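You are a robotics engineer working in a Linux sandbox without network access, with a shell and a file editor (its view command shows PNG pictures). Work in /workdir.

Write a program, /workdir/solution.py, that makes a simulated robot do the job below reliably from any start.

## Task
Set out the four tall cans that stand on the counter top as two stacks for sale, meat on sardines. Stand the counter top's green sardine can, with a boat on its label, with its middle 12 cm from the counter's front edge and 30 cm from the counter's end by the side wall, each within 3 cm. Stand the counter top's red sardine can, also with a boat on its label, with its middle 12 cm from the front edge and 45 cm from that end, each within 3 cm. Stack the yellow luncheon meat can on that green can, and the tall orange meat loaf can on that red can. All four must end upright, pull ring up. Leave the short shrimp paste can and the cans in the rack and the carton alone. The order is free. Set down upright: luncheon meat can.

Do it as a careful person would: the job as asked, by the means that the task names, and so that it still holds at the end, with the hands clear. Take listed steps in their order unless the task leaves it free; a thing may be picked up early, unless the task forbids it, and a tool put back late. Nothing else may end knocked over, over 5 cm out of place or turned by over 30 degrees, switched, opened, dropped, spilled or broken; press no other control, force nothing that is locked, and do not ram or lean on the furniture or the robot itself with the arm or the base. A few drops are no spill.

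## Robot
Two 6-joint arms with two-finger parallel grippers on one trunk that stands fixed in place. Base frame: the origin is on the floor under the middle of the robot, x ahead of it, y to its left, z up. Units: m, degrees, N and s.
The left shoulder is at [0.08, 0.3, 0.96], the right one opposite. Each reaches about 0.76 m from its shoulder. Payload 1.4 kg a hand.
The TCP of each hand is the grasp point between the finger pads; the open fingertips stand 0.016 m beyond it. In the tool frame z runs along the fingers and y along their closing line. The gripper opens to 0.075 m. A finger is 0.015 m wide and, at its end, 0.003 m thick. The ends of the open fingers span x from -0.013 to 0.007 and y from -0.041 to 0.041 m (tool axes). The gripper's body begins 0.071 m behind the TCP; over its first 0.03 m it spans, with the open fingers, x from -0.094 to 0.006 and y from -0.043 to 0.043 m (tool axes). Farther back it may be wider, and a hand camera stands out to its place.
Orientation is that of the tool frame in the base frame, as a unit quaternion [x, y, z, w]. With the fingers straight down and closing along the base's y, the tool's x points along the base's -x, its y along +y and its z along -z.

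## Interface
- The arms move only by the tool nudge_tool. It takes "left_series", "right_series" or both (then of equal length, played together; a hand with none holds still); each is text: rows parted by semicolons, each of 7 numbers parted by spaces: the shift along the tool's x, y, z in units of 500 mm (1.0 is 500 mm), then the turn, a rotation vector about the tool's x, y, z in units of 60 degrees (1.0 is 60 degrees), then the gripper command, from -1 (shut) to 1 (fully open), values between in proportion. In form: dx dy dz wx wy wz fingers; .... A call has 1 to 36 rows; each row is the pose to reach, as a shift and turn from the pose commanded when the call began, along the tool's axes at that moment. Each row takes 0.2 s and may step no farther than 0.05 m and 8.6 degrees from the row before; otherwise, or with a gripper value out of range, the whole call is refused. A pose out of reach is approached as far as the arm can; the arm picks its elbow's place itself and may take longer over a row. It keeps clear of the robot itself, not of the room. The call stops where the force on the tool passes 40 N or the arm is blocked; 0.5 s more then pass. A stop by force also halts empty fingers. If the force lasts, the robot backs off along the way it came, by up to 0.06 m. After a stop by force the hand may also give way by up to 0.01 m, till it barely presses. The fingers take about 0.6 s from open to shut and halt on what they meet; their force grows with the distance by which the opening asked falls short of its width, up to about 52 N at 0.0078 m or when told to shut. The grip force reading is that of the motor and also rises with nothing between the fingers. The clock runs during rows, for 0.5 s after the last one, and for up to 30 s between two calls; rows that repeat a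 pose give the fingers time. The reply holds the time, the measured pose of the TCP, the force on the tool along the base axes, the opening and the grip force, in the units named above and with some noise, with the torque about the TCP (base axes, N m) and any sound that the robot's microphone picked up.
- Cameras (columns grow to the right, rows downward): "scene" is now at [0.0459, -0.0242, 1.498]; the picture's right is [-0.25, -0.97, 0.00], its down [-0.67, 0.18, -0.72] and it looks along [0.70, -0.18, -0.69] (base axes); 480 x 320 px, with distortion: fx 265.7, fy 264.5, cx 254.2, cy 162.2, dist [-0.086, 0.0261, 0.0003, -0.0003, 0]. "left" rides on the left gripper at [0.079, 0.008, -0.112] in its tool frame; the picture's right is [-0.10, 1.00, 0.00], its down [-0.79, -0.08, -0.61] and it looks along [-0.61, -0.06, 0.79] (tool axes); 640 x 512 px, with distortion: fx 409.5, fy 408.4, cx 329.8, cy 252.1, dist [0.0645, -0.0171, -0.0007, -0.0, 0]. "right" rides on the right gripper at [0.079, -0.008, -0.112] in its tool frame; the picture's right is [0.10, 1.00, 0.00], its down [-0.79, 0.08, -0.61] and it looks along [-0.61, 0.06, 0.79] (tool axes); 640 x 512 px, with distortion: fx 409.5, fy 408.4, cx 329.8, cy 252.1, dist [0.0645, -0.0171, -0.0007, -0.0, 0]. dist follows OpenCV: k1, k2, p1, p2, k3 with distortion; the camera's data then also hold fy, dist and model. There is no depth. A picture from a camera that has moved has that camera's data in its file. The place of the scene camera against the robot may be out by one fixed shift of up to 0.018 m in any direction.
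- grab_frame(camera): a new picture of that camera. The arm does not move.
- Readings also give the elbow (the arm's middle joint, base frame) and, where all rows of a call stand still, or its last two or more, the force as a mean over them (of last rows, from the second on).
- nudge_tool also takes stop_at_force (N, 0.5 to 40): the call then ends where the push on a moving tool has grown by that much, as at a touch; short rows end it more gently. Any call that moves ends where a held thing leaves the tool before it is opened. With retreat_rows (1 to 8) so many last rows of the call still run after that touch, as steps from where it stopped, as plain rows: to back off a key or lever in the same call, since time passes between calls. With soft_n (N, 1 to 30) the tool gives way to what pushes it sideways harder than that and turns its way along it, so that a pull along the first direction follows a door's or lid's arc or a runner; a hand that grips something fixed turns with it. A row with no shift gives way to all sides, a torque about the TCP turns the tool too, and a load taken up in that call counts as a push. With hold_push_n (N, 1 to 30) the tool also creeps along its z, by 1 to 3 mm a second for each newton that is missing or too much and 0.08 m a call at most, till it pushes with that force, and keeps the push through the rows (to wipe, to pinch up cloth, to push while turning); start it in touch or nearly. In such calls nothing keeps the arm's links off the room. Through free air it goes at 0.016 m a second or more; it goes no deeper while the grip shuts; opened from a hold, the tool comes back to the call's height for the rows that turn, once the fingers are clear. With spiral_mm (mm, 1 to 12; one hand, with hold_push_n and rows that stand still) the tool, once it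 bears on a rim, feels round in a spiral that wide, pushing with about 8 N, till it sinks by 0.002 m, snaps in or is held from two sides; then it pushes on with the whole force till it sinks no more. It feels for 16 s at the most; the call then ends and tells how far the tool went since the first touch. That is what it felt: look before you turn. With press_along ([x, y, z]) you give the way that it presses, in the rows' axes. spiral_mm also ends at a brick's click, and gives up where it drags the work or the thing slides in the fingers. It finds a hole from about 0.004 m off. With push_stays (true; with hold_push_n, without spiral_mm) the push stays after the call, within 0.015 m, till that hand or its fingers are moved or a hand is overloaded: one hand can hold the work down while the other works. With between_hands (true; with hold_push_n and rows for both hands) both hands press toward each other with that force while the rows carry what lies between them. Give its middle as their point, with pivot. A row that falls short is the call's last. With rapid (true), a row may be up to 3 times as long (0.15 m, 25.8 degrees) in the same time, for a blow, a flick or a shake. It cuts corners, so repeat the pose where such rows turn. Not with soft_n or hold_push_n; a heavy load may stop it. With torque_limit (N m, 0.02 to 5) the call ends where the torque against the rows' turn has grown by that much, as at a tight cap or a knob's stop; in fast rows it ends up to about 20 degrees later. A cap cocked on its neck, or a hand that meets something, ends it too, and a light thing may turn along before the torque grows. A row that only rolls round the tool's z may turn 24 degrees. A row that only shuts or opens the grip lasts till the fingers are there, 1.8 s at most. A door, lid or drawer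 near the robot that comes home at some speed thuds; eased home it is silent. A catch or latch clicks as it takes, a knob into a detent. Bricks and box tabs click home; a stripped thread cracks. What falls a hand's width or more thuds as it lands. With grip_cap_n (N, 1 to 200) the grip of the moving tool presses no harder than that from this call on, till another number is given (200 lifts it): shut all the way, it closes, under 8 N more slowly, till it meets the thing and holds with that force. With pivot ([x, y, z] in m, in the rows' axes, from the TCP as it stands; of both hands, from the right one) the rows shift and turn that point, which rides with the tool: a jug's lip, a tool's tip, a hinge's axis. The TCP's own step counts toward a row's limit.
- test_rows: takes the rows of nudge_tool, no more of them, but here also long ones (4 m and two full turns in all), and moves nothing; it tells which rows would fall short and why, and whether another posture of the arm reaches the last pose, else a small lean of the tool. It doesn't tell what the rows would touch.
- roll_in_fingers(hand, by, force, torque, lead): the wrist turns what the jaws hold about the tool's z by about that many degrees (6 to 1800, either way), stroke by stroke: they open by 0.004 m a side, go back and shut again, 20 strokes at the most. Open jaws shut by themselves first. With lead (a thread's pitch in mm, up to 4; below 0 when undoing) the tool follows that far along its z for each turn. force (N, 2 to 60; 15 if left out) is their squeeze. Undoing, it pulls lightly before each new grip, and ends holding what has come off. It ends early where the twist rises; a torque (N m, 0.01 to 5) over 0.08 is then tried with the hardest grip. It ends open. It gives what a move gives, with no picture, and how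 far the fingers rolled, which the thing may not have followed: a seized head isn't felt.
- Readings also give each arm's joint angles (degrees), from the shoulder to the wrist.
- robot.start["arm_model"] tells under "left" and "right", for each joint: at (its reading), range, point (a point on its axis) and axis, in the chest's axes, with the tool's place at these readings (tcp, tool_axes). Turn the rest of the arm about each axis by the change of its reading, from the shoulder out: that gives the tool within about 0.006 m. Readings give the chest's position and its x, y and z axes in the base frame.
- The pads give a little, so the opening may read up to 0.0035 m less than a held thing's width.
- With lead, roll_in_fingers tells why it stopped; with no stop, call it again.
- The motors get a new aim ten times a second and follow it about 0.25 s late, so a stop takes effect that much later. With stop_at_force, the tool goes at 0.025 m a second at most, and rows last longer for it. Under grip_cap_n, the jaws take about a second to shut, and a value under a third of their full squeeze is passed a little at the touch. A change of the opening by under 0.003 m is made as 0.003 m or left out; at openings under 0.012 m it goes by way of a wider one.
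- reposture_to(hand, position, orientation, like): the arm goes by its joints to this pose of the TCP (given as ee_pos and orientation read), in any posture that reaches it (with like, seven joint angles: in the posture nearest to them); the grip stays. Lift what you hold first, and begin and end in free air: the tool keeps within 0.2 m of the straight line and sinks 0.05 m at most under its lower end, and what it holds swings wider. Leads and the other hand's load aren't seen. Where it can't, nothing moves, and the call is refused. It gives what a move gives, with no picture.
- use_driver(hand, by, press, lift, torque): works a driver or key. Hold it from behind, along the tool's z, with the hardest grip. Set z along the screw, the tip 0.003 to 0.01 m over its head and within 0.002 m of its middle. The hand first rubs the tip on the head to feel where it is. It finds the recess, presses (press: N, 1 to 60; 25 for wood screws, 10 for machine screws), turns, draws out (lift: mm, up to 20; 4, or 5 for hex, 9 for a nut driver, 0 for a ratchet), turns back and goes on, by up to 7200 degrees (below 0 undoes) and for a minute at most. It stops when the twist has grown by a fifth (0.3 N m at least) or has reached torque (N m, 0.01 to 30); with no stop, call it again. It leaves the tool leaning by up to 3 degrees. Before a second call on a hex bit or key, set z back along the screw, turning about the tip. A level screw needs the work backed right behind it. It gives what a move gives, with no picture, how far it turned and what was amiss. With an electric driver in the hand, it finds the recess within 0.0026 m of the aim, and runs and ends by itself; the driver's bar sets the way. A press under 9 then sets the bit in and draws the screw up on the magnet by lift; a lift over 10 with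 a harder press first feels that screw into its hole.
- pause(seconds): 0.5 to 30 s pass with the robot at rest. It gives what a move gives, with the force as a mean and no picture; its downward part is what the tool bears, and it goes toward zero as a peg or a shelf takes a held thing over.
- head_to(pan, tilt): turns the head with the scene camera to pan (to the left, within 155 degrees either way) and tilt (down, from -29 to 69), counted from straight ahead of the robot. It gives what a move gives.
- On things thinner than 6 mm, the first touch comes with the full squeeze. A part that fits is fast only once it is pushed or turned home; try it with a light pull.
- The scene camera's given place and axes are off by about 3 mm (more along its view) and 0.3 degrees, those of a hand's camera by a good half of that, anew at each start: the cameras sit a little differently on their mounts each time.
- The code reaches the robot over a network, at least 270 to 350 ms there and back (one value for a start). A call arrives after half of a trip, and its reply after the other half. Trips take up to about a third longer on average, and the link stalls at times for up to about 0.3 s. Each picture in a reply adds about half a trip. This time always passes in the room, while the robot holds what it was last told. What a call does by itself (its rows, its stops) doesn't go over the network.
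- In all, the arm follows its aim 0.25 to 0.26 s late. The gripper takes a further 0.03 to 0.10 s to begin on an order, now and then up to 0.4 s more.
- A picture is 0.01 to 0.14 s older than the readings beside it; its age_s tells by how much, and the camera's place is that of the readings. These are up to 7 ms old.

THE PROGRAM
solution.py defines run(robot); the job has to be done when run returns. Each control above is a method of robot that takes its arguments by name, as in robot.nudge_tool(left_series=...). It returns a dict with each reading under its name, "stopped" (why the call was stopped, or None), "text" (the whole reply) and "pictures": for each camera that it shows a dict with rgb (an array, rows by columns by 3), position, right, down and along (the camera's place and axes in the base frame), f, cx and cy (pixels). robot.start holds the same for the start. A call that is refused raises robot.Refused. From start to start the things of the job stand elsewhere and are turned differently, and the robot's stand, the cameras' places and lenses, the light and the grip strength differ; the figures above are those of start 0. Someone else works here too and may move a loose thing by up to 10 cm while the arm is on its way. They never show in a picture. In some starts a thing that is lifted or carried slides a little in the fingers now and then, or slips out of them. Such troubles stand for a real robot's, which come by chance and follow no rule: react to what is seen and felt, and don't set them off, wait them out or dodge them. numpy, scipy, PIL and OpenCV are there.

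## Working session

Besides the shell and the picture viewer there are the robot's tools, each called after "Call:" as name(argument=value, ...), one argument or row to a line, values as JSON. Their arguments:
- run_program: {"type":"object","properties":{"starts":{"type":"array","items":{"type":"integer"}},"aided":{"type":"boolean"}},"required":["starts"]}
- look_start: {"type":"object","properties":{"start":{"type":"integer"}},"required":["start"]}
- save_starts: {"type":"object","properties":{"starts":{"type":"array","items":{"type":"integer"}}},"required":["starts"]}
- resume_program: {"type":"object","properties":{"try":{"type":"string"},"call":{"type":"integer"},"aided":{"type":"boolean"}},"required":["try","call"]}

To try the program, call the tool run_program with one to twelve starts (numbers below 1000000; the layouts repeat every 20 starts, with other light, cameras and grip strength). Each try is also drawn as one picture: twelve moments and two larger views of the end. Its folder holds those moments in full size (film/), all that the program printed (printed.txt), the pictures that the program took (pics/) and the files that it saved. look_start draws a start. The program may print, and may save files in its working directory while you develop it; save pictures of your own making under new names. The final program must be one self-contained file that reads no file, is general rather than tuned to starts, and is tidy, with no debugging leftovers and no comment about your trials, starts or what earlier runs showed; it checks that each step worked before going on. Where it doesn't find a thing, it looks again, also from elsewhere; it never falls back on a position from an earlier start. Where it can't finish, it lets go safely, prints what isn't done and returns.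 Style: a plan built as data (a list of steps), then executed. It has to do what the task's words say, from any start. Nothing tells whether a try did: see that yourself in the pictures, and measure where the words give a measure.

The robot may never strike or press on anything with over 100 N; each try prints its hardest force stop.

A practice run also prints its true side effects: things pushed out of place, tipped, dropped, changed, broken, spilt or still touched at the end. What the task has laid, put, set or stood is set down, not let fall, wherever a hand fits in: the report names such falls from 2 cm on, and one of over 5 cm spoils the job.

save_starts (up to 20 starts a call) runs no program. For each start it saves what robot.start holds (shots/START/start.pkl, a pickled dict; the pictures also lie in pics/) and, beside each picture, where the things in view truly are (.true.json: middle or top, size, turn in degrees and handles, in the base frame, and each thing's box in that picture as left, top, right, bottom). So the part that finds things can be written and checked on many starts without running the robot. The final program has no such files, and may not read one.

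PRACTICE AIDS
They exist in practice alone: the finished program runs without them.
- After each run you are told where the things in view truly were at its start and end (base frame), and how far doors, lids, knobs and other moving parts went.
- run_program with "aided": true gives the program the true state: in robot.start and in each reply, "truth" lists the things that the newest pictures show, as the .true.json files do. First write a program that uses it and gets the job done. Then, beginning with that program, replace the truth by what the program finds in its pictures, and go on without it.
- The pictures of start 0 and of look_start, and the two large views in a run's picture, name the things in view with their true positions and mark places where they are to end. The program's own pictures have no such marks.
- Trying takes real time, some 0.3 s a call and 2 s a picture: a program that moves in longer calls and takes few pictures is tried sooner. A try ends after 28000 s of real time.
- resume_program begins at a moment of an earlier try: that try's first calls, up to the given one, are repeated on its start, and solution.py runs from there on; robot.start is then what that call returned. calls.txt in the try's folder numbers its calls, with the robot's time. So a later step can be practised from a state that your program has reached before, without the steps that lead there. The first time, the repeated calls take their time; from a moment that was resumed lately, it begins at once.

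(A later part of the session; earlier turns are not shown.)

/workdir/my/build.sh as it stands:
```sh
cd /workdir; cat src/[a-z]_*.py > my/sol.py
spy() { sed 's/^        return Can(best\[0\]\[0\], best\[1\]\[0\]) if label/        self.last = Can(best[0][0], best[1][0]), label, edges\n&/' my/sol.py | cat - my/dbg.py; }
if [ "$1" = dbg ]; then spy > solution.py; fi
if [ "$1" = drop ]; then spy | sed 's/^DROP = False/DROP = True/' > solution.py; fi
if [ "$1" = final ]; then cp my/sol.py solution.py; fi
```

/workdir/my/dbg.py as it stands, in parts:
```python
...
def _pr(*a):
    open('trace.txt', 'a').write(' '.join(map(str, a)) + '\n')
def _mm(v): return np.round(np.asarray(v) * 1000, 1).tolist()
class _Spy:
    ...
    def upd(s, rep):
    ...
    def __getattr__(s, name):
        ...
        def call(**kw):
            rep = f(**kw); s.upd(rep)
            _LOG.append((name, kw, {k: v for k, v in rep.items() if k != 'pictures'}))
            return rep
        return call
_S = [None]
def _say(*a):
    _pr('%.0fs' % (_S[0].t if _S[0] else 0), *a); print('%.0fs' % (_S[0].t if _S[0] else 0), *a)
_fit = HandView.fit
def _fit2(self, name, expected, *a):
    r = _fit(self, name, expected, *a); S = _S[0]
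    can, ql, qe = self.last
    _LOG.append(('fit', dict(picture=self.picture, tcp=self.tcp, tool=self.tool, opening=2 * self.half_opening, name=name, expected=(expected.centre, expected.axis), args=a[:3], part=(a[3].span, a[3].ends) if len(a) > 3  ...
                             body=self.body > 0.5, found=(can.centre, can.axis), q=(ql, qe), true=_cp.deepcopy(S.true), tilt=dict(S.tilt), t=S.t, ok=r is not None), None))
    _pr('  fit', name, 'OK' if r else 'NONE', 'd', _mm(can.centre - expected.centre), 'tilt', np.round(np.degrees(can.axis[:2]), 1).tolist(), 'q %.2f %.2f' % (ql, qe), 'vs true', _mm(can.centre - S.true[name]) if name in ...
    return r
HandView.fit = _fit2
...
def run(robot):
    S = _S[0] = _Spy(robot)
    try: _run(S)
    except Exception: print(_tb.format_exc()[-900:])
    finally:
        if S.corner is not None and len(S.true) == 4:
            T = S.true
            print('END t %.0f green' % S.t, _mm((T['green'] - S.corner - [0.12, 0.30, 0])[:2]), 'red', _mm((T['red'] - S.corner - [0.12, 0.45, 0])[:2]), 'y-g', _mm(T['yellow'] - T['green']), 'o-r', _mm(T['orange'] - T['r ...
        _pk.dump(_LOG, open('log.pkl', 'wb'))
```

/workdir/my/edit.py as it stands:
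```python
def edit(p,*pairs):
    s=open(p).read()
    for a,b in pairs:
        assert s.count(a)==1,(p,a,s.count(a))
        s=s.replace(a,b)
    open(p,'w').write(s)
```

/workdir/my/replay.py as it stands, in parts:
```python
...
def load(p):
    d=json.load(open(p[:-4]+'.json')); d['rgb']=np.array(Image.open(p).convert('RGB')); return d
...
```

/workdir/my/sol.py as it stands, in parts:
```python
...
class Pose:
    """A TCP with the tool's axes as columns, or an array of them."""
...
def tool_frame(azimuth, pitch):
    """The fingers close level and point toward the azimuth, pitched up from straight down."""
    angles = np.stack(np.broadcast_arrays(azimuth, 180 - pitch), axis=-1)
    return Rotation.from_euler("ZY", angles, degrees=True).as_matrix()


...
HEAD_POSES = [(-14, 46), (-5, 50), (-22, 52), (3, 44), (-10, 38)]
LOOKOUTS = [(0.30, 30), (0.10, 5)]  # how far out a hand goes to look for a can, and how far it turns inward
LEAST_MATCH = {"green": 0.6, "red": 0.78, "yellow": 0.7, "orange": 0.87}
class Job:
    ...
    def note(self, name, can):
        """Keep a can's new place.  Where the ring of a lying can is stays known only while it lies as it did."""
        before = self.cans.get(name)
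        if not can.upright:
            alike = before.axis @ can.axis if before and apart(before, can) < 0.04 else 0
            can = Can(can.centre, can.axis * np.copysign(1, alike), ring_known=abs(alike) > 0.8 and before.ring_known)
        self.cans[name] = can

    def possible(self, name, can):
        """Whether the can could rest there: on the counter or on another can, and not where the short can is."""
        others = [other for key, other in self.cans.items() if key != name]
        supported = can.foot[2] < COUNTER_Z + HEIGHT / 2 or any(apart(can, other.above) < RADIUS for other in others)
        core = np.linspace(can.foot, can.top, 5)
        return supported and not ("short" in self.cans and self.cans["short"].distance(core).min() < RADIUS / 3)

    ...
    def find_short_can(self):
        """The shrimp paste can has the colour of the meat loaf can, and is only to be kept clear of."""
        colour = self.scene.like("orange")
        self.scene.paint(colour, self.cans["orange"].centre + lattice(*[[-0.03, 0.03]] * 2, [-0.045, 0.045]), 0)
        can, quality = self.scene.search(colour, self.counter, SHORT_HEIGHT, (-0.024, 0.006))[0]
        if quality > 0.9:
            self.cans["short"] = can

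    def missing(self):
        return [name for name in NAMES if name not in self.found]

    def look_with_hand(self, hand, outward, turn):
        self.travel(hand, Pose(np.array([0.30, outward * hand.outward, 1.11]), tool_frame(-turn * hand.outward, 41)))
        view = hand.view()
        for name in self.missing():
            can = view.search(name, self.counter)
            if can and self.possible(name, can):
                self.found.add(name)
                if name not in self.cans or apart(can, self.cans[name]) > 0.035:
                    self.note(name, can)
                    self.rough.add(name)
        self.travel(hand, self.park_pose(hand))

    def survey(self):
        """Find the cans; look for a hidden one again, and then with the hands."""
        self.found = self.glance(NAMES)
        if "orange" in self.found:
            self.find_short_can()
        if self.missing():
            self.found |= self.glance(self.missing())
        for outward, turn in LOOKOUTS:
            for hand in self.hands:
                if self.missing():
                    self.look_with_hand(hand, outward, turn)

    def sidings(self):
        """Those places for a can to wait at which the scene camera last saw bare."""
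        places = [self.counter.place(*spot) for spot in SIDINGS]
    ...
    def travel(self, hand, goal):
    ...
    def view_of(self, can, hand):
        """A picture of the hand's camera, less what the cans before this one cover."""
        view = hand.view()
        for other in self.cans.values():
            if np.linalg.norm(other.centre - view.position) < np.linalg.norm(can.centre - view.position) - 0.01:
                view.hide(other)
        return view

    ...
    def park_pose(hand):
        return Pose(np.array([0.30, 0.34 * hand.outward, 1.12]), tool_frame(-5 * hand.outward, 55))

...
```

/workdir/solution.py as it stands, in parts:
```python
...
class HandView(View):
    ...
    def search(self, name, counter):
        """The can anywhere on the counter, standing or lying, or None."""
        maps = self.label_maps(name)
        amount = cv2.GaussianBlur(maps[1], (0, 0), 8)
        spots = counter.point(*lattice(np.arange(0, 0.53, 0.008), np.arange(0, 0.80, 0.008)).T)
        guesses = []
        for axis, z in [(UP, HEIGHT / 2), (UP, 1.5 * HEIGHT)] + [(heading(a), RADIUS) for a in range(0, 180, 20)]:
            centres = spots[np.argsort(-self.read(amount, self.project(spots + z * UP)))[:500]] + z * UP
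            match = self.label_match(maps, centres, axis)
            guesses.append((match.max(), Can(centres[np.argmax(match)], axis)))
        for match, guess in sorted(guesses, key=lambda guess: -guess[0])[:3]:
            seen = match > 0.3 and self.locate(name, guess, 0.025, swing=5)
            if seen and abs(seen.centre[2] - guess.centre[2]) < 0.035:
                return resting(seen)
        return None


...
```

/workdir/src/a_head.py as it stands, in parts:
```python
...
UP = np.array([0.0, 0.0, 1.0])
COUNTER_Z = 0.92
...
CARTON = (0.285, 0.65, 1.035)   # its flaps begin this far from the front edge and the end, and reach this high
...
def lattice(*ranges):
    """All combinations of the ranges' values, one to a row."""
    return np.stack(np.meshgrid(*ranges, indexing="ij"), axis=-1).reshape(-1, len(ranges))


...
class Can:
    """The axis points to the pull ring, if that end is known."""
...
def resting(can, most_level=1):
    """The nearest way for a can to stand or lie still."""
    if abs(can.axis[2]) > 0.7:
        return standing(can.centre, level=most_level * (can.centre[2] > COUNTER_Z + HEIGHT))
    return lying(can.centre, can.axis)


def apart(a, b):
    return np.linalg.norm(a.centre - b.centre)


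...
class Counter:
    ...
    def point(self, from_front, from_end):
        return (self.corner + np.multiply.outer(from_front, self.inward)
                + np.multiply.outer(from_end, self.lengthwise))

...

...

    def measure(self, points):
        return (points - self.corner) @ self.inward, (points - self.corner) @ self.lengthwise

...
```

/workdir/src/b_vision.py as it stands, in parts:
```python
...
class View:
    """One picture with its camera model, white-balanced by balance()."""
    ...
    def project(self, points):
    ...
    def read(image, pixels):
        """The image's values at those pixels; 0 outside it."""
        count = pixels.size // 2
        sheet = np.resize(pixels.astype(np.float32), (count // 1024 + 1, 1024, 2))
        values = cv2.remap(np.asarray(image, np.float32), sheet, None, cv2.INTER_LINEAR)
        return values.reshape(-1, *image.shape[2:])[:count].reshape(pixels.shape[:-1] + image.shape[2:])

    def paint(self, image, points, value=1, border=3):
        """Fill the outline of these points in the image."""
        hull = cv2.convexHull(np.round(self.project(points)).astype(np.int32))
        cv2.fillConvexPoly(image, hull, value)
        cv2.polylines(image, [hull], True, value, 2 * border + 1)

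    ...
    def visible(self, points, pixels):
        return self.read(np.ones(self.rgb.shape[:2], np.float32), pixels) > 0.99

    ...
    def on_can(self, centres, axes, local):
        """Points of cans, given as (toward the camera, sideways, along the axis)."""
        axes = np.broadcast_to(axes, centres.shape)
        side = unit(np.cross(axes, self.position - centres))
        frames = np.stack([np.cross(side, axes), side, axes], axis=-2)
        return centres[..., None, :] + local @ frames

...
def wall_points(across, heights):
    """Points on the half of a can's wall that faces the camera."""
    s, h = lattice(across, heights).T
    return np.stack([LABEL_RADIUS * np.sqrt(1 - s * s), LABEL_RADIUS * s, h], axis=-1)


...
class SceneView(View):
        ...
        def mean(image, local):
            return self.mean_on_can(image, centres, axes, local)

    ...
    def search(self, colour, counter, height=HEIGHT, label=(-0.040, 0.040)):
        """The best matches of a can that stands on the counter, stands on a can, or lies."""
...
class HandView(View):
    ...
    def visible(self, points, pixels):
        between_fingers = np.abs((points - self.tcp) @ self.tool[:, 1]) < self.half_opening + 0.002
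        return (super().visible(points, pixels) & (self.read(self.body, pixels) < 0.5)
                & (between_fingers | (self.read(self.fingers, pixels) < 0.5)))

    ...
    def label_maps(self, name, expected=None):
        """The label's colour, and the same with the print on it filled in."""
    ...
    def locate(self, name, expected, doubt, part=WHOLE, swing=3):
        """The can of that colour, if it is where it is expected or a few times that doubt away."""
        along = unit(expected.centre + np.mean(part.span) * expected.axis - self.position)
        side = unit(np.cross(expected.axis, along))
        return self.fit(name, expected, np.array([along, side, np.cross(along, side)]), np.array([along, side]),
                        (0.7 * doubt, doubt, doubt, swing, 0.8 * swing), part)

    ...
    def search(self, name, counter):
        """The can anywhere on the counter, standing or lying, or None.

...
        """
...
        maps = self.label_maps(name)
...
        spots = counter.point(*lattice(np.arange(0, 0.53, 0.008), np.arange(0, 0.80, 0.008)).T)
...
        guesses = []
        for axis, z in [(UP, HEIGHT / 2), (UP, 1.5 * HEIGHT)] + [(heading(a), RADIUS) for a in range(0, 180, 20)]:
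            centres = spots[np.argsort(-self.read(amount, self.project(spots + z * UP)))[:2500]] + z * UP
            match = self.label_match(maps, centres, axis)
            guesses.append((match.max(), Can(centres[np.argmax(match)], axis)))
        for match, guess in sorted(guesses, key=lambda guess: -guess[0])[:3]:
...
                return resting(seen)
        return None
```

View /workdir/my/a.png

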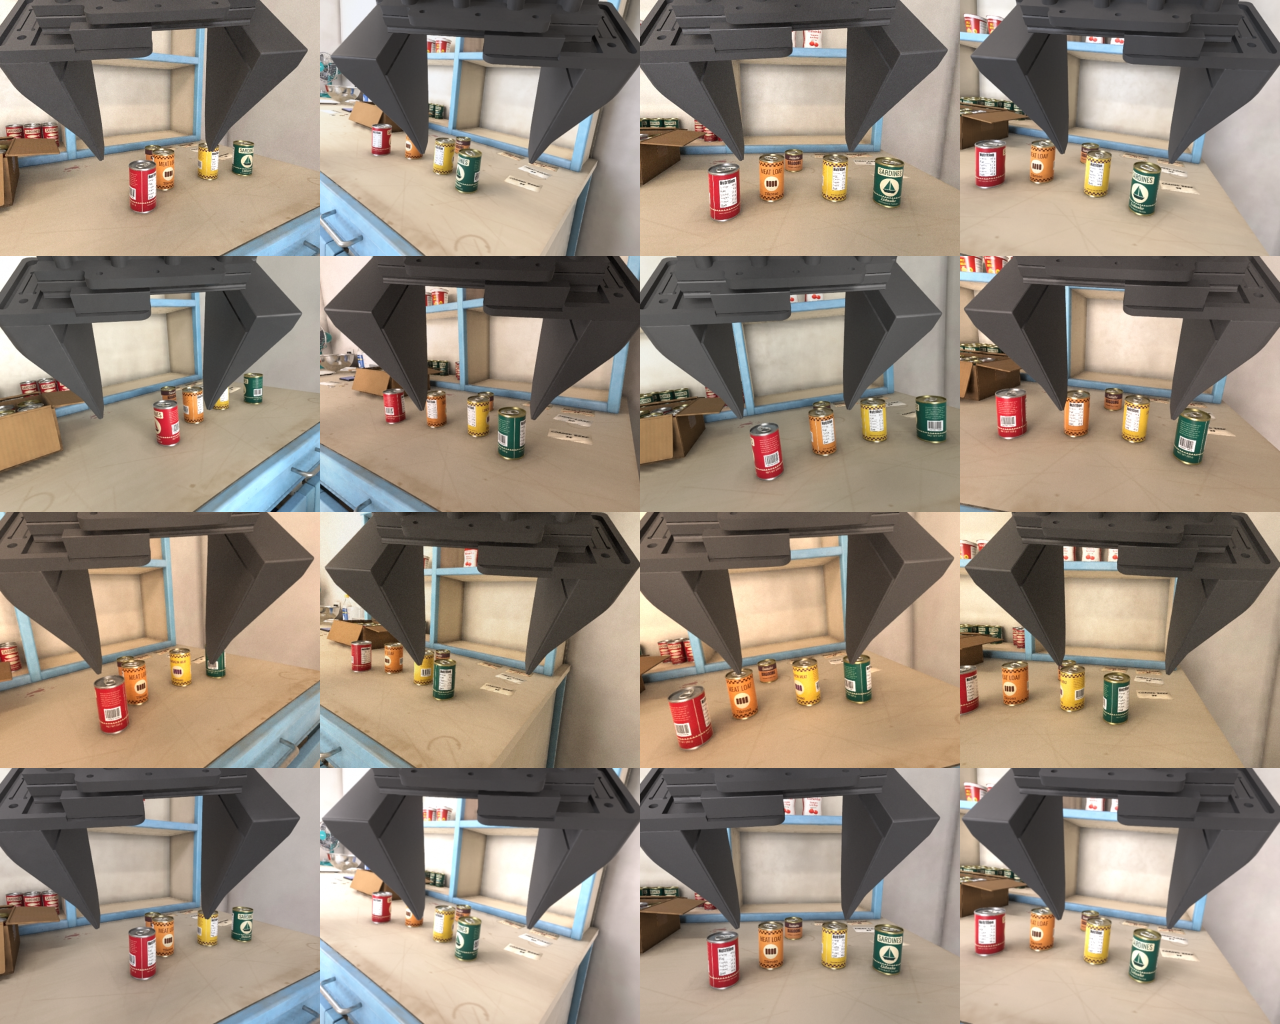

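```bash
cd /workdir && cmp solution.py my/sol.py && python3 - <<'E'
import sys; sys.path.insert(0,'my')
from edit import edit
edit('src/a_head.py',
('''    def measure(self, points):
''','''    def carton(self):
        """The corners of a box around the carton and the rack behind it."""
        front, end, height = lattice([CARTON[0], 0.65], [CARTON[1], 1.05], [0, CARTON[2] - COUNTER_Z]).T
        return self.point(front, end) + np.outer(height, UP)

    def measure(self, points):
'''))
edit('src/b_vision.py',
('''        """The can anywhere on the counter, standing or lying, or None."""
        maps = self.label_maps(name)
''','''        """The can anywhere on the counter, standing or lying, or None.

        The carton has a like colour and is left out.  As the hand's tilt is not well known, nor is a can's height.
        """
        self.paint(self.body, counter.carton(), border=30)
        maps = self.label_maps(name)
'''),
('''        amount = cv2.GaussianBlur(maps[1], (0, 0), 8)
        spots = counter.point(*lattice(np.arange(0, 0.53, 0.008), np.arange(0, 0.80, 0.008)).T)
''','''        amount = cv2.GaussianBlur(maps[1] * (1 - self.body), (0, 0), 8)
        spots = counter.point(*lattice(np.arange(0, 0.53, 0.008), np.arange(0, 0.80, 0.008)).T)
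        spots = np.vstack([spots + error * UP for error in np.linspace(-0.03, 0.03, 7)])
'''),
('''self.project(spots + z * UP)))[:500]] + z * UP
''','''self.project(spots + z * UP)))[:2500]] + z * UP
'''),
('''            seen = match > 0.3 and self.locate(name, guess, 0.025, swing=5)
            if seen and abs(seen.centre[2] - guess.centre[2]) < 0.035:
''','''            seen = match > 0.4 and self.locate(name, guess, 0.025, swing=5)
            if seen and apart(seen, resting(seen)) < 0.04:
'''))
E
sh my/build.sh; export OMP_NUM_THREADS=1 OPENBLAS_NUM_THREADS=1; time python3 my/t_look.py
```

```text
green found 20 of 24 by lookout [4, 6, 4, 6] d [16.5 31.3 42. ] label [0.64 0.69 0.84] edge [0.25 0.31 0.38]
red found 14 of 24 by lookout [5, 1, 6, 2] d [18.5 30.  33. ] label [0.57 0.67 0.88] edge [0.17 0.2  0.34]
yellow found 22 of 24 by lookout [4, 6, 6, 6] d [19.5 35.8 39. ] label [0.74 0.75 0.84] edge [0.17 0.25 0.28]
orange found 18 of 24 by lookout [5, 1, 6, 6] d [16.5 34.6 37. ] label [0.67 0.72 0.84] edge [0.14 0.16 0.27]
FALSE ('red', 0, '10', 'right', 0.1, 69, [0.68, 0.17], [226.0, 578.0], np.False_)
FALSE ('orange', 0, '107', 'right', 0.3, 58, [0.67, 0.15], [253.0, 480.0], np.False_)
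FALSE ('green', 0, '252', 'left', 0.3, 80, [0.74, 0.31], [266.0, 144.0], np.True_)
FALSE ('red', 0, '270', 'right', 0.1, 60, [0.72, 0.17], [223.0, 564.0], np.False_)
FALSE ('green', 0, '278', 'left', 0.3, 270, [0.61, 0.25], [386.0, 41.0], np.False_)
FALSE ('yellow', 0, '278', 'left', 0.3, 97, [0.75, 0.2], [307.0, 283.0], np.True_)
FALSE ('orange', 0, '278', 'right', 0.3, 64, [0.58, 0.16], [307.0, 470.0], np.False_)
FALSE ('green', 0, '278', 'left', 0.1, 69, [0.82, 0.24], [250.0, 188.0], np.True_)
FALSE ('red', 0, '296', 'left', 0.3, 89, [0.54, 0.17], [135.0, 562.0], np.False_)
FALSE ('orange', 0, '296', 'left', 0.3, 113, [0.62, 0.17], [132.0, 499.0], np.False_)
real	1m43.573s
user	3m13.378s
sys	0m6.730s
```

```bash
cd /workdir && python3 - <<'E'
import sys; sys.path.insert(0,'my')
from edit import edit
edit('src/b_vision.py',
('''np.linspace(-0.03, 0.03, 7)])
''','''np.linspace(-0.04, 0.04, 9)])
'''),
('''            guesses.append((match.max(), Can(centres[np.argmax(match)], axis)))
        for match, guess in sorted(guesses, key=lambda guess: -guess[0])[:3]:
            seen = match > 0.4 and self.locate(name, guess, 0.025, swing=5)
            if seen and apart(seen, resting(seen)) < 0.04:
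                return resting(seen)
        return None
''','''            guesses.append((match.max() + 0.08 * axis[2], Can(centres[np.argmax(match)], axis)))
        match, guess = max(guesses, key=lambda guess: guess[0])
        seen = self.locate(name, guess, 0.025, swing=5) if match > 0.5 else None
        if seen is None:
            return None
        label = self.on_can(seen.centre, seen.axis, wall_points(np.linspace(-1, 1, 7), np.linspace(-0.05, 0.05, 9)))
        return resting(seen) if self.visible(label, self.project(label)).mean() > 0.85 else None
'''),
('[:2500]]','[:3000]]'))
E
sh my/build.sh; export OMP_NUM_THREADS=1 OPENBLAS_NUM_THREADS=1; time python3 my/t_look.py
```

```text
green found 20 of 24 by lookout [3, 6, 5, 6] d [16.5 28.3 34. ] label [0.66 0.75 0.83] edge [0.29 0.33 0.39]
red found 12 of 24 by lookout [6, 0, 6, 0] d [15.  29.9 33. ] label [0.85 0.86 0.88] edge [0.29 0.3  0.37]
yellow found 13 of 24 by lookout [1, 1, 5, 6] d [14.  31.4 36. ] label [0.74 0.83 0.85] edge [0.24 0.25 0.28]
orange found 13 of 24 by lookout [6, 0, 6, 1] d [11.  32.4 36. ] label [0.71 0.71 0.79] edge [0.16 0.17 0.27]
FALSE ('green', 0, '278', 'left', 0.1, 94, [0.85, 0.31], [220.0, 208.0], np.True_)
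real	1m23.483s
user	2m37.267s
sys	0m5.317s
```

```bash
cd /workdir && python3 - <<'E'
import sys; sys.path.insert(0,'my')
from edit import edit
edit('src/e_job.py',
('LOOKOUTS = [(0.30, 30), (0.10, 5)]  #','LOOKOUTS = [(0.10, 5), (0.30, 30)]  #'),
('''    def look_with_hand(self, hand, outward, turn):
        self.travel(hand, Pose(np.array([0.30, outward * hand.outward, 1.11]), tool_frame(-turn * hand.outward, 41)))
        view = hand.view()
        for name in self.missing():
            can = view.search(name, self.counter)
            if can and self.possible(name, can):
                self.found.add(name)
                if name not in self.cans or apart(can, self.cans[name]) > 0.035:
                    self.note(name, can)
                    self.rough.add(name)
        self.travel(hand, self.park_pose(hand))
''','''    def spot_with_hand(self, hand, name):
        """Whether the hand's camera sees the can, where it was last or else anywhere."""
        last = self.cans.get(name)
        can = last and self.view_of(last, hand).locate(name, last, 0.016) or hand.view().search(name, self.counter)
        if can and last and apart(can, last) < 0.035:
            return True
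        if can and self.possible(name, resting(can)):
            self.note(name, resting(can))
            self.rough.add(name)
            return True
        return False

    def look_with_hand(self, hand, outward, turn):
        """Look for the missing cans; toward the last place of one, which then shows between the fingers."""
        post, azimuth = np.array([0.30, outward * hand.outward, 1.11]), -turn * hand.outward
        for name in sorted(self.cans.keys() & self.missing())[:1]:
            x, y, _ = self.cans[name].centre - post
            azimuth = np.clip(np.degrees(np.arctan2(y, x)), -45, 45)
        self.travel(hand, Pose(post, tool_frame(azimuth, 41)))
        self.found |= {name for name in self.missing() if self.spot_with_hand(hand, name)}
        self.travel(hand, self.park_pose(hand))
'''),
('''        if "orange" in self.found:
            self.find_short_can()
        if self.missing():
''','''        if self.missing():
'''),
('''                    self.look_with_hand(hand, outward, turn)
''','''                    self.look_with_hand(hand, outward, turn)
        if "orange" in self.found:
            self.find_short_can()
'''))
edit('src/b_vision.py',
('''        return resting(seen) if self.visible(label''','''        return seen if self.visible(label'''))
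edit('my/dbg.py',
('DROP = False\n','DROP = False\nHARD = False\n'),
('''            rep = f(**kw); s.upd(rep)
''','''            rep = f(**kw); s.upd(rep)
            if HARD:
                for cam, pic in (rep.get('pictures') or {}).items():
                    pic['rgb'] = np.clip(pic['rgb'] * _GAIN[cam], 0, 255).astype(np.uint8)
'''),
('''_S = [None]
''','''_S = [None]
_GAIN = dict(scene=1, left=1, right=1); _BLIND = []
_spot = Job.spot
Job.spot = lambda self, name, *a: name not in _BLIND and _spot(self, name, *a)
_swh = Job.spot_with_hand
def _swh2(self, hand, name):
    last = self.cans.get(name); r = _swh(self, hand, name); S = _S[0]; c = self.cans.get(name)
    _pr('LOOKOUT', hand.side, name, r, 'kept' if c is last else (_mm(c.centre - S.true.get(name, 0)), c.upright))
    return r
Job.spot_with_hand = _swh2
'''),
('''    S = _S[0] = _Spy(robot)
''','''    S = _S[0] = _Spy(robot)
    if HARD:
        v = View(robot.start['pictures']['scene']); level = np.median(v.read(v.rgb, v.project(lattice(np.linspace(0.42, 0.72, 20), np.linspace(-0.2, 0.3, 30), [COUNTER_Z])))[:, 0])
        mode = int(v.rgb.sum()) % 3
        if mode == 0: _GAIN['scene'] = 0.98 / level
        if mode == 1: _GAIN['left'] = _GAIN['right'] = 1.5
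        if mode == 2: _BLIND.append('orange')
        print('MODE', _GAIN, _BLIND)
'''))
E
cat >> my/build.sh <<'E'
if [ "$1" = hard ]; then spy | sed 's/^HARD = False/HARD = True/' > solution.py; fi
E
sh my/build.sh hard; python3 - <<'E'
import sys,pickle; sys.path.insert(0,'/workdir/my')
from sol import *
print({s:int(View(pickle.load(open(f'/workdir/shots/{s}/start.pkl','rb'))['pictures']['scene']).rgb.sum())%3 for s in range(200,230)})
E
```

```text
{200: 2, 201: 1, 202: 0, 203: 1, 204: 1, 205: 1, 206: 2, 207: 0, 208: 1, 209: 1, 210: 1, 211: 1, 212: 2, 213: 0, 214: 2, 215: 1, 216: 1, 217: 2, 218: 1, 219: 2, 220: 2, 221: 2, 222: 2, 223: 0, 224: 2, 225: 1, 226: 2, 227: 2, 228: 0, 229: 2}
```

Call:
run_program(
  starts=[107,202,213,201,216,200,217],
  aided=true,
)

```text
start 107: the program ran to its end; ended at 403 s after 196 calls; force stops 0; side effects: none; picture: runs/026_start107/film.png
truly, at the start (base frame, m): boat-label sardine can middle [0.539, -0.218, 0.964], turned 124.0 degrees; counter top top [0.62, 0.2, 0.92], turned -90.0 degrees; boat-label sardine can middle [0.527, 0.131, 0.964], turned 164.0 degrees; luncheon meat can middle [0.582, -0.114, 0.964], turned 17.0 degrees; meat loaf can middle [0.568, 0.011, 0.964], turned 46.0 degrees; card drawer middle [0.498, 0.482, 0.848], slid to 0.0 (shut 0.0, open 0.28); sardine carton front flap middle [0.643, 0.45, 0.983], turned to 248.0 degrees (shut 0.0, open 252.0)
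truly, at the end (base frame, m): boat-label sardine can middle [0.47, -0.118, 0.964], turned 125.0 degrees; counter top top [0.62, 0.2, 0.92], turned -90.0 degrees; boat-label sardine can middle [0.47, 0.034, 0.964], turned 159.0 degrees; luncheon meat can middle [0.473, -0.116, 1.051], turned -28.0 degrees; meat loaf can middle [0.469, 0.034, 1.051], turned 46.0 degrees; card drawer middle [0.498, 0.482, 0.848], slid to 0.0 (shut 0.0, open 0.28); sardine carton front flap middle [0.643, 0.45, 0.983], turned to 248.0 degrees (shut 0.0, open 252.0); cloth drawer middle [0.498, -0.091, 0.848], slid to 0.0 (shut 0.0, open 0.28); price card middle [0.68, -0.3, 0.92], turned -82.0 degrees
truly, parts that move: card drawer slides from 0 (shut) to 280 (open) mm: 0 at the start, 0 to 0 on the way, 0 at the end; sardine carton front flap turns from 0 (shut) to 252 (open) degrees: 248 at the start, 248 to 248 on the way, 248 at the end; cloth drawer slides from 0 (shut) to 280 (open) mm: 0 at the start, 0 to 0 on the way, 0 at the end; sardine carton right flap turns from 0 (shut) to 194 (open) degrees: 186 at the start, 186 to 186 on the way, 186 at the end
MODE {'scene': 1, 'left': 1, 'right': 1} ['orange']
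100s    TRUE moved red [527.0, 131.0, 964.0] -> [503.0, 39.0, 964.0] 0
Could not move the red sardine can: the left hand's camera does not see the red sardine can.
Both stacks stand.
END t 403 green [12.0, 0.0] red [12.0, 2.0] y-g [3.0, 2.0, 87.0] o-r [-1.0, 0.0, 87.0] [0, 0, 0, 0]

start 202: the program ran to its end; ended at 316 s after 160 calls; force stops 0; side effects: luncheon top b4 tipped; luncheon top b4 was dropped, not set down; picture: runs/026_start202/film.png
truly, at the start (base frame, m): boat-label sardine can middle [0.549, -0.187, 0.964], turned 4.0 degrees; counter top top [0.62, 0.2, 0.92], turned -90.0 degrees; boat-label sardine can middle [0.524, 0.134, 0.964], turned 114.0 degrees; luncheon meat can middle [0.58, -0.1, 0.964], turned -90.0 degrees; meat loaf can middle [0.563, 0.025, 0.964], turned 68.0 degrees; card drawer middle [0.498, 0.482, 0.848], slid to 0.0 (shut 0.0, open 0.28); sardine carton front flap middle [0.643, 0.45, 0.983], turned to 248.0 degrees (shut 0.0, open 252.0)
truly, at the end (base frame, m): boat-label sardine can middle [0.464, -0.115, 0.964], turned 4.0 degrees; counter top top [0.62, 0.2, 0.92], turned -90.0 degrees; boat-label sardine can middle [0.466, 0.025, 0.964], turned 114.0 degrees; luncheon meat can middle [0.605, -0.071, 0.947], turned -57.0 degrees; meat loaf can middle [0.467, 0.025, 1.051], turned 84.0 degrees; card drawer middle [0.498, 0.482, 0.848], slid to 0.0 (shut 0.0, open 0.28); sardine carton front flap middle [0.643, 0.45, 0.983], turned to 248.0 degrees (shut 0.0, open 252.0); cloth drawer middle [0.498, -0.091, 0.848], slid to 0.0 (shut 0.0, open 0.28); price card middle [0.68, -0.3, 0.92], turned -82.0 degrees
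truly, parts that move: card drawer slides from 0 (shut) to 280 (open) mm: 0 at the start, 0 to 0 on the way, 0 at the end; sardine carton front flap turns from 0 (shut) to 252 (open) degrees: 248 at the start, 248 to 248 on the way, 248 at the end; cloth drawer slides from 0 (shut) to 280 (open) mm: 0 at the start, 0 to 0 on the way, 0 at the end; sardine carton right flap turns from 0 (shut) to 194 (open) degrees: 186 at the start, 186 to 186 on the way, 186 at the end
MODE {'scene': np.float32(1.4733176), 'left': 1, 'right': 1} []
Could not move the luncheon meat can: the right hand stopped: stopped in row 9 (right hand): the held thing left the tool; the commanded pose is now the measured one.
Not done: stack the luncheon meat can on the green sardine can.
END t 316 green [6.0, 3.0] red [8.0, -7.0] y-g [141.0, 44.0, -17.0] o-r [1.0, 0.0, 87.0] [0, 0, 90, 0]

start 213: the program ran to its end; ended at 277 s after 141 calls; force stops 0; side effects: none; picture: runs/026_start213/film.png
truly, at the start (base frame, m): boat-label sardine can middle [0.539, -0.181, 0.964], turned 142.0 degrees; counter top top [0.62, 0.2, 0.92], turned -90.0 degrees; boat-label sardine can middle [0.533, 0.129, 0.964], turned 2.0 degrees; luncheon meat can middle [0.575, -0.09, 0.964], turned 53.0 degrees; meat loaf can middle [0.571, 0.023, 0.964], turned -140.0 degrees; card drawer middle [0.498, 0.482, 0.848], slid to 0.0 (shut 0.0, open 0.28); sardine carton front flap middle [0.643, 0.45, 0.983], turned to 248.0 degrees (shut 0.0, open 252.0)
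truly, at the end (base frame, m): boat-label sardine can middle [0.462, -0.114, 0.964], turned 143.0 degrees; counter top top [0.62, 0.2, 0.92], turned -90.0 degrees; boat-label sardine can middle [0.465, 0.025, 0.964], turned 17.0 degrees; luncheon meat can middle [0.461, -0.115, 1.051], turned 37.0 degrees; meat loaf can middle [0.465, 0.024, 1.051], turned -95.0 degrees; card drawer middle [0.498, 0.482, 0.848], slid to 0.0 (shut 0.0, open 0.28); sardine carton front flap middle [0.643, 0.45, 0.983], turned to 248.0 degrees (shut 0.0, open 252.0); cloth drawer middle [0.498, -0.091, 0.848], slid to 0.0 (shut 0.0, open 0.28); price card middle [0.68, -0.3, 0.92], turned -82.0 degrees
truly, parts that move: card drawer slides from 0 (shut) to 280 (open) mm: 0 at the start, 0 to 0 on the way, 0 at the end; sardine carton front flap turns from 0 (shut) to 252 (open) degrees: 248 at the start, 248 to 248 on the way, 248 at the end; cloth drawer slides from 0 (shut) to 280 (open) mm: 0 at the start, 0 to 0 on the way, 0 at the end; sardine carton right flap turns from 0 (shut) to 194 (open) degrees: 186 at the start, 186 to 186 on the way, 186 at the end
MODE {'scene': np.float32(1.601507), 'left': 1, 'right': 1} []
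75s    TRUE moved red [533.0, 129.0, 964.0] -> [492.0, 90.0, 964.0] 0
Could not move the red sardine can: the left hand's camera does not see the red sardine can.
Both stacks stand.
END t 276 green [4.0, 4.0] red [7.0, -7.0] y-g [-1.0, -1.0, 87.0] o-r [0.0, -1.0, 87.0] [0, 0, 0, 0]

start 201: the program ran to its end; ended at 919 s after 424 calls; force stops 0; side effects: none; picture: runs/026_start201/film.png
truly, at the start (base frame, m): boat-label sardine can middle [0.52, -0.086, 0.964], turned -17.0 degrees; counter top top [0.62, 0.3, 0.92], turned -90.0 degrees; boat-label sardine can middle [0.528, 0.203, 0.964], turned 141.0 degrees; luncheon meat can middle [0.58, 0.0, 0.964], turned -90.0 degrees; meat loaf can middle [0.56, 0.111, 0.964], turned -92.0 degrees; card drawer middle [0.498, 0.582, 0.848], slid to 0.0 (shut 0.0, open 0.28); price card middle [0.68, -0.2, 0.92], turned -82.0 degrees; sardine carton front flap middle [0.643, 0.55, 0.983], turned to 248.0 degrees (shut 0.0, open 252.0); cloth drawer middle [0.498, 0.009, 0.848], slid to 0.0 (shut 0.0, open 0.28)
truly, at the end (base frame, m): boat-label sardine can middle [0.46, -0.017, 0.964], turned -17.0 degrees; counter top top [0.62, 0.3, 0.92], turned -90.0 degrees; boat-label sardine can middle [0.46, 0.144, 0.964], turned 156.0 degrees; luncheon meat can middle [0.463, -0.016, 1.051], turned -46.0 degrees; meat loaf can middle [0.462, 0.144, 1.051], turned -130.0 degrees; card drawer middle [0.498, 0.582, 0.848], slid to 0.0 (shut 0.0, open 0.28); sardine carton front flap middle [0.643, 0.55, 0.983], turned to 248.0 degrees (shut 0.0, open 252.0); cloth drawer middle [0.498, 0.009, 0.848], slid to 0.0 (shut 0.0, open 0.28)
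truly, parts that move: card drawer slides from 0 (shut) to 280 (open) mm: 0 at the start, 0 to 0 on the way, 0 at the end; sardine carton front flap turns from 0 (shut) to 252 (open) degrees: 248 at the start, 248 to 248 on the way, 248 at the end; cloth drawer slides from 0 (shut) to 280 (open) mm: 0 at the start, 0 to 0 on the way, 0 at the end; sardine carton right flap turns from 0 (shut) to 194 (open) degrees: 186 at the start, 186 to 186 on the way, 186 at the end
MODE {'scene': 1, 'left': 1.5, 'right': 1.5} []
Could not move the meat loaf can: the left hand stopped: stopped in row 8 (left hand): the held thing left the tool; the commanded pose is now the measured one.
182s    TRUE moved red [467.0, 126.0, 964.0] -> [471.0, 70.0, 964.0] 0
188s    TRUE moved red [471.0, 70.0, 964.0] -> [475.0, 65.0, 965.0] 3
191s    TRUE moved red [475.0, 65.0, 965.0] -> [485.0, 49.0, 971.0] 26
197s    TRUE moved red [487.0, 49.0, 971.0] -> [503.0, 37.0, 968.0] 50
197s    TRUE moved orange [482.0, -17.0, 964.0] -> [483.0, -20.0, 964.0] 0
Could not move the meat loaf can: the left hand fell short of its aim.
200s    TRUE moved red [503.0, 37.0, 968.0] -> [515.0, 67.0, 947.0] 90
222s RING 0.009
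Could not move the red sardine can: its pull ring is at the other end.
Could not move the meat loaf can: the left hand stopped: stopped in row 8 (left hand): the held thing left the tool; the commanded pose is now the measured one.
668s RING 0.014
Both stacks stand.
END t 918 green [2.0, 1.0] red [2.0, 12.0] y-g [3.0, 1.0, 87.0] o-r [2.0, 0.0, 87.0] [0, 0, 0, 0]

start 216: the program ran to its end; ended at 346 s after 176 calls; force stops 0; side effects: none; picture: runs/026_start216/film.png
truly, at the start (base frame, m): boat-label sardine can middle [0.588, -0.181, 0.964], turned -120.0 degrees; counter top top [0.67, 0.2, 0.92], turned -90.0 degrees; boat-label sardine can middle [0.603, 0.111, 0.964], turned 82.0 degrees; luncheon meat can middle [0.63, -0.1, 0.964], turned -90.0 degrees; meat loaf can middle [0.614, 0.021, 0.964], turned 26.0 degrees; card drawer middle [0.548, 0.482, 0.848], slid to 0.0 (shut 0.0, open 0.28); cloth drawer middle [0.548, -0.091, 0.848], slid to 0.0 (shut 0.0, open 0.28); price card middle [0.73, -0.3, 0.92], turned -82.0 degrees; sardine carton front flap middle [0.693, 0.45, 0.983], turned to 248.0 degrees (shut 0.0, open 252.0); end cupboard right door middle [0.388, -0.23, 0.455], turned to 0.0 degrees (shut 0.0, open 100.0); inner cupboard right door middle [0.388, 0.343, 0.455], turned to 0.0 degrees (shut 0.0, open 100.0)
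truly, at the end (base frame, m): boat-label sardine can middle [0.511, -0.112, 0.964], turned -119.0 degrees; counter top top [0.67, 0.2, 0.92], turned -90.0 degrees; boat-label sardine can middle [0.514, 0.016, 0.964], turned 112.0 degrees; luncheon meat can middle [0.513, -0.11, 1.051], turned -96.0 degrees; meat loaf can middle [0.515, 0.017, 1.051], turned 57.0 degrees; card drawer middle [0.548, 0.482, 0.848], slid to 0.0 (shut 0.0, open 0.28); sardine carton front flap middle [0.693, 0.45, 0.983], turned to 248.0 degrees (shut 0.0, open 252.0); cloth drawer middle [0.548, -0.091, 0.848], slid to 0.0 (shut 0.0, open 0.28)
truly, parts that move: card drawer slides from 0 (shut) to 280 (open) mm: 0 at the start, 0 to 0 on the way, 0 at the end; cloth drawer slides from 0 (shut) to 280 (open) mm: 0 at the start, 0 to 0 on the way, 0 at the end; sardine carton front flap turns from 0 (shut) to 252 (open) degrees: 248 at the start, 248 to 248 on the way, 248 at the end; end cupboard right door turns from 0 (shut) to 100 (open) degrees: 0 at the start, 0 to 0 on the way, 0 at the end; inner cupboard right door turns from 0 (shut) to 100 (open) degrees: 0 at the start, 0 to 0 on the way, 0 at the end; sardine carton right flap turns from 0 (shut) to 194 (open) degrees: 186 at the start, 186 to 186 on the way, 186 at the end
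MODE {'scene': 1, 'left': 1.5, 'right': 1.5} []
144s    TRUE moved orange [515.0, -112.0, 964.0] -> [566.0, -92.0, 964.0] 0
Could not move the meat loaf can: the right hand's camera does not see the meat loaf can.
Both stacks stand.
END t 345 green [3.0, 6.0] red [6.0, -16.0] y-g [2.0, 2.0, 87.0] o-r [1.0, 1.0, 87.0] [0, 0, 0, 0]

start 200: the program ran to its end; ended at 423 s after 211 calls; force stops 0; side effects: none; picture: runs/026_start200/film.png
truly, at the start (base frame, m): boat-label sardine can middle [0.601, -0.169, 0.964], turned 29.0 degrees; counter top top [0.67, 0.25, 0.92], turned -90.0 degrees; boat-label sardine can middle [0.623, 0.152, 0.964], turned -160.0 degrees; luncheon meat can middle [0.64, -0.057, 0.964], turned 127.0 degrees; meat loaf can middle [0.614, 0.074, 0.964], turned -172.0 degrees; card drawer middle [0.548, 0.532, 0.848], slid to 0.0 (shut 0.0, open 0.28); cloth drawer middle [0.548, -0.041, 0.848], slid to 0.0 (shut 0.0, open 0.28); price card middle [0.73, -0.25, 0.92], turned -82.0 degrees; sardine carton front flap middle [0.693, 0.5, 0.983], turned to 248.0 degrees (shut 0.0, open 252.0); inner cupboard right door middle [0.388, 0.393, 0.455], turned to 0.0 degrees (shut 0.0, open 100.0)
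truly, at the end (base frame, m): boat-label sardine can middle [0.513, -0.07, 0.964], turned 4.0 degrees; counter top top [0.67, 0.25, 0.92], turned -90.0 degrees; boat-label sardine can middle [0.511, 0.078, 0.964], turned -133.0 degrees; luncheon meat can middle [0.515, -0.071, 1.051], turned 98.0 degrees; meat loaf can middle [0.51, 0.078, 1.051], turned -158.0 degrees; card drawer middle [0.548, 0.532, 0.848], slid to 0.0 (shut 0.0, open 0.28); sardine carton front flap middle [0.693, 0.5, 0.983], turned to 248.0 degrees (shut 0.0, open 252.0)
truly, parts that move: card drawer slides from 0 (shut) to 280 (open) mm: 0 at the start, 0 to 0 on the way, 0 at the end; cloth drawer slides from 0 (shut) to 280 (open) mm: 0 at the start, 0 to 0 on the way, 0 at the end; sardine carton front flap turns from 0 (shut) to 252 (open) degrees: 248 at the start, 248 to 248 on the way, 248 at the end; inner cupboard right door turns from 0 (shut) to 100 (open) degrees: 0 at the start, 0 to 0 on the way, 0 at the end; sardine carton right flap turns from 0 (shut) to 194 (open) degrees: 186 at the start, 186 to 186 on the way, 186 at the end
MODE {'scene': 1, 'left': 1, 'right': 1} ['orange']
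35s    TRUE moved green [601.0, -169.0, 964.0] -> [653.0, -150.0, 964.0] 0
35s    TRUE moved green [653.0, -150.0, 964.0] -> [685.0, -138.0, 964.0] 0
Could not move the green sardine can: the right hand's camera does not see the green sardine can.
Could not move the meat loaf can: the meat loaf can has slid too far down in the fingers.
Both stacks stand.
END t 423 green [5.0, -2.0] red [3.0, -4.0] y-g [2.0, -1.0, 87.0] o-r [-1.0, 0.0, 87.0] [0, 0, 0, 0]

start 217: the program ran to its end; ended at 318 s after 161 calls; force stops 0; side effects: none; picture: runs/026_start217/film.png
truly, at the start (base frame, m): boat-label sardine can middle [0.542, -0.093, 0.964], turned 98.0 degrees; boat-label sardine can middle [0.533, 0.232, 0.964], turned 44.0 degrees; luncheon meat can middle [0.568, -0.014, 0.964], turned -107.0 degrees; meat loaf can middle [0.569, 0.13, 0.964], turned -4.0 degrees; card drawer middle [0.498, 0.582, 0.848], slid to 0.0 (shut 0.0, open 0.28); price card middle [0.68, -0.2, 0.92], turned -82.0 degrees; sardine carton front flap middle [0.643, 0.55, 0.983], turned to 248.0 degrees (shut 0.0, open 252.0); cloth drawer middle [0.498, 0.009, 0.848], slid to 0.0 (shut 0.0, open 0.28)
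truly, at the end (base frame, m): boat-label sardine can middle [0.459, -0.01, 0.964], turned 97.0 degrees; counter top top [0.62, 0.3, 0.92], turned -90.0 degrees; boat-label sardine can middle [0.462, 0.118, 0.964], turned 66.0 degrees; luncheon meat can middle [0.46, -0.01, 1.051], turned -152.0 degrees; meat loaf can middle [0.465, 0.12, 1.051], turned 26.0 degrees; card drawer middle [0.498, 0.582, 0.848], slid to 0.0 (shut 0.0, open 0.28); sardine carton front flap middle [0.643, 0.55, 0.983], turned to 248.0 degrees (shut 0.0, open 252.0)
truly, parts that move: card drawer slides from 0 (shut) to 280 (open) mm: 0 at the start, 0 to 0 on the way, 0 at the end; sardine carton front flap turns from 0 (shut) to 252 (open) degrees: 248 at the start, 248 to 248 on the way, 248 at the end; cloth drawer slides from 0 (shut) to 280 (open) mm: 0 at the start, 0 to 0 on the way, 0 at the end; sardine carton right flap turns from 0 (shut) to 194 (open) degrees: 186 at the start, 186 to 186 on the way, 186 at the end
MODE {'scene': 1, 'left': 1, 'right': 1} ['orange']
Both stacks stand.
END t 318 green [1.0, 8.0] red [4.0, -14.0] y-g [1.0, 0.0, 87.0] o-r [3.0, 2.0, 87.0] [0, 0, 0, 0]
```

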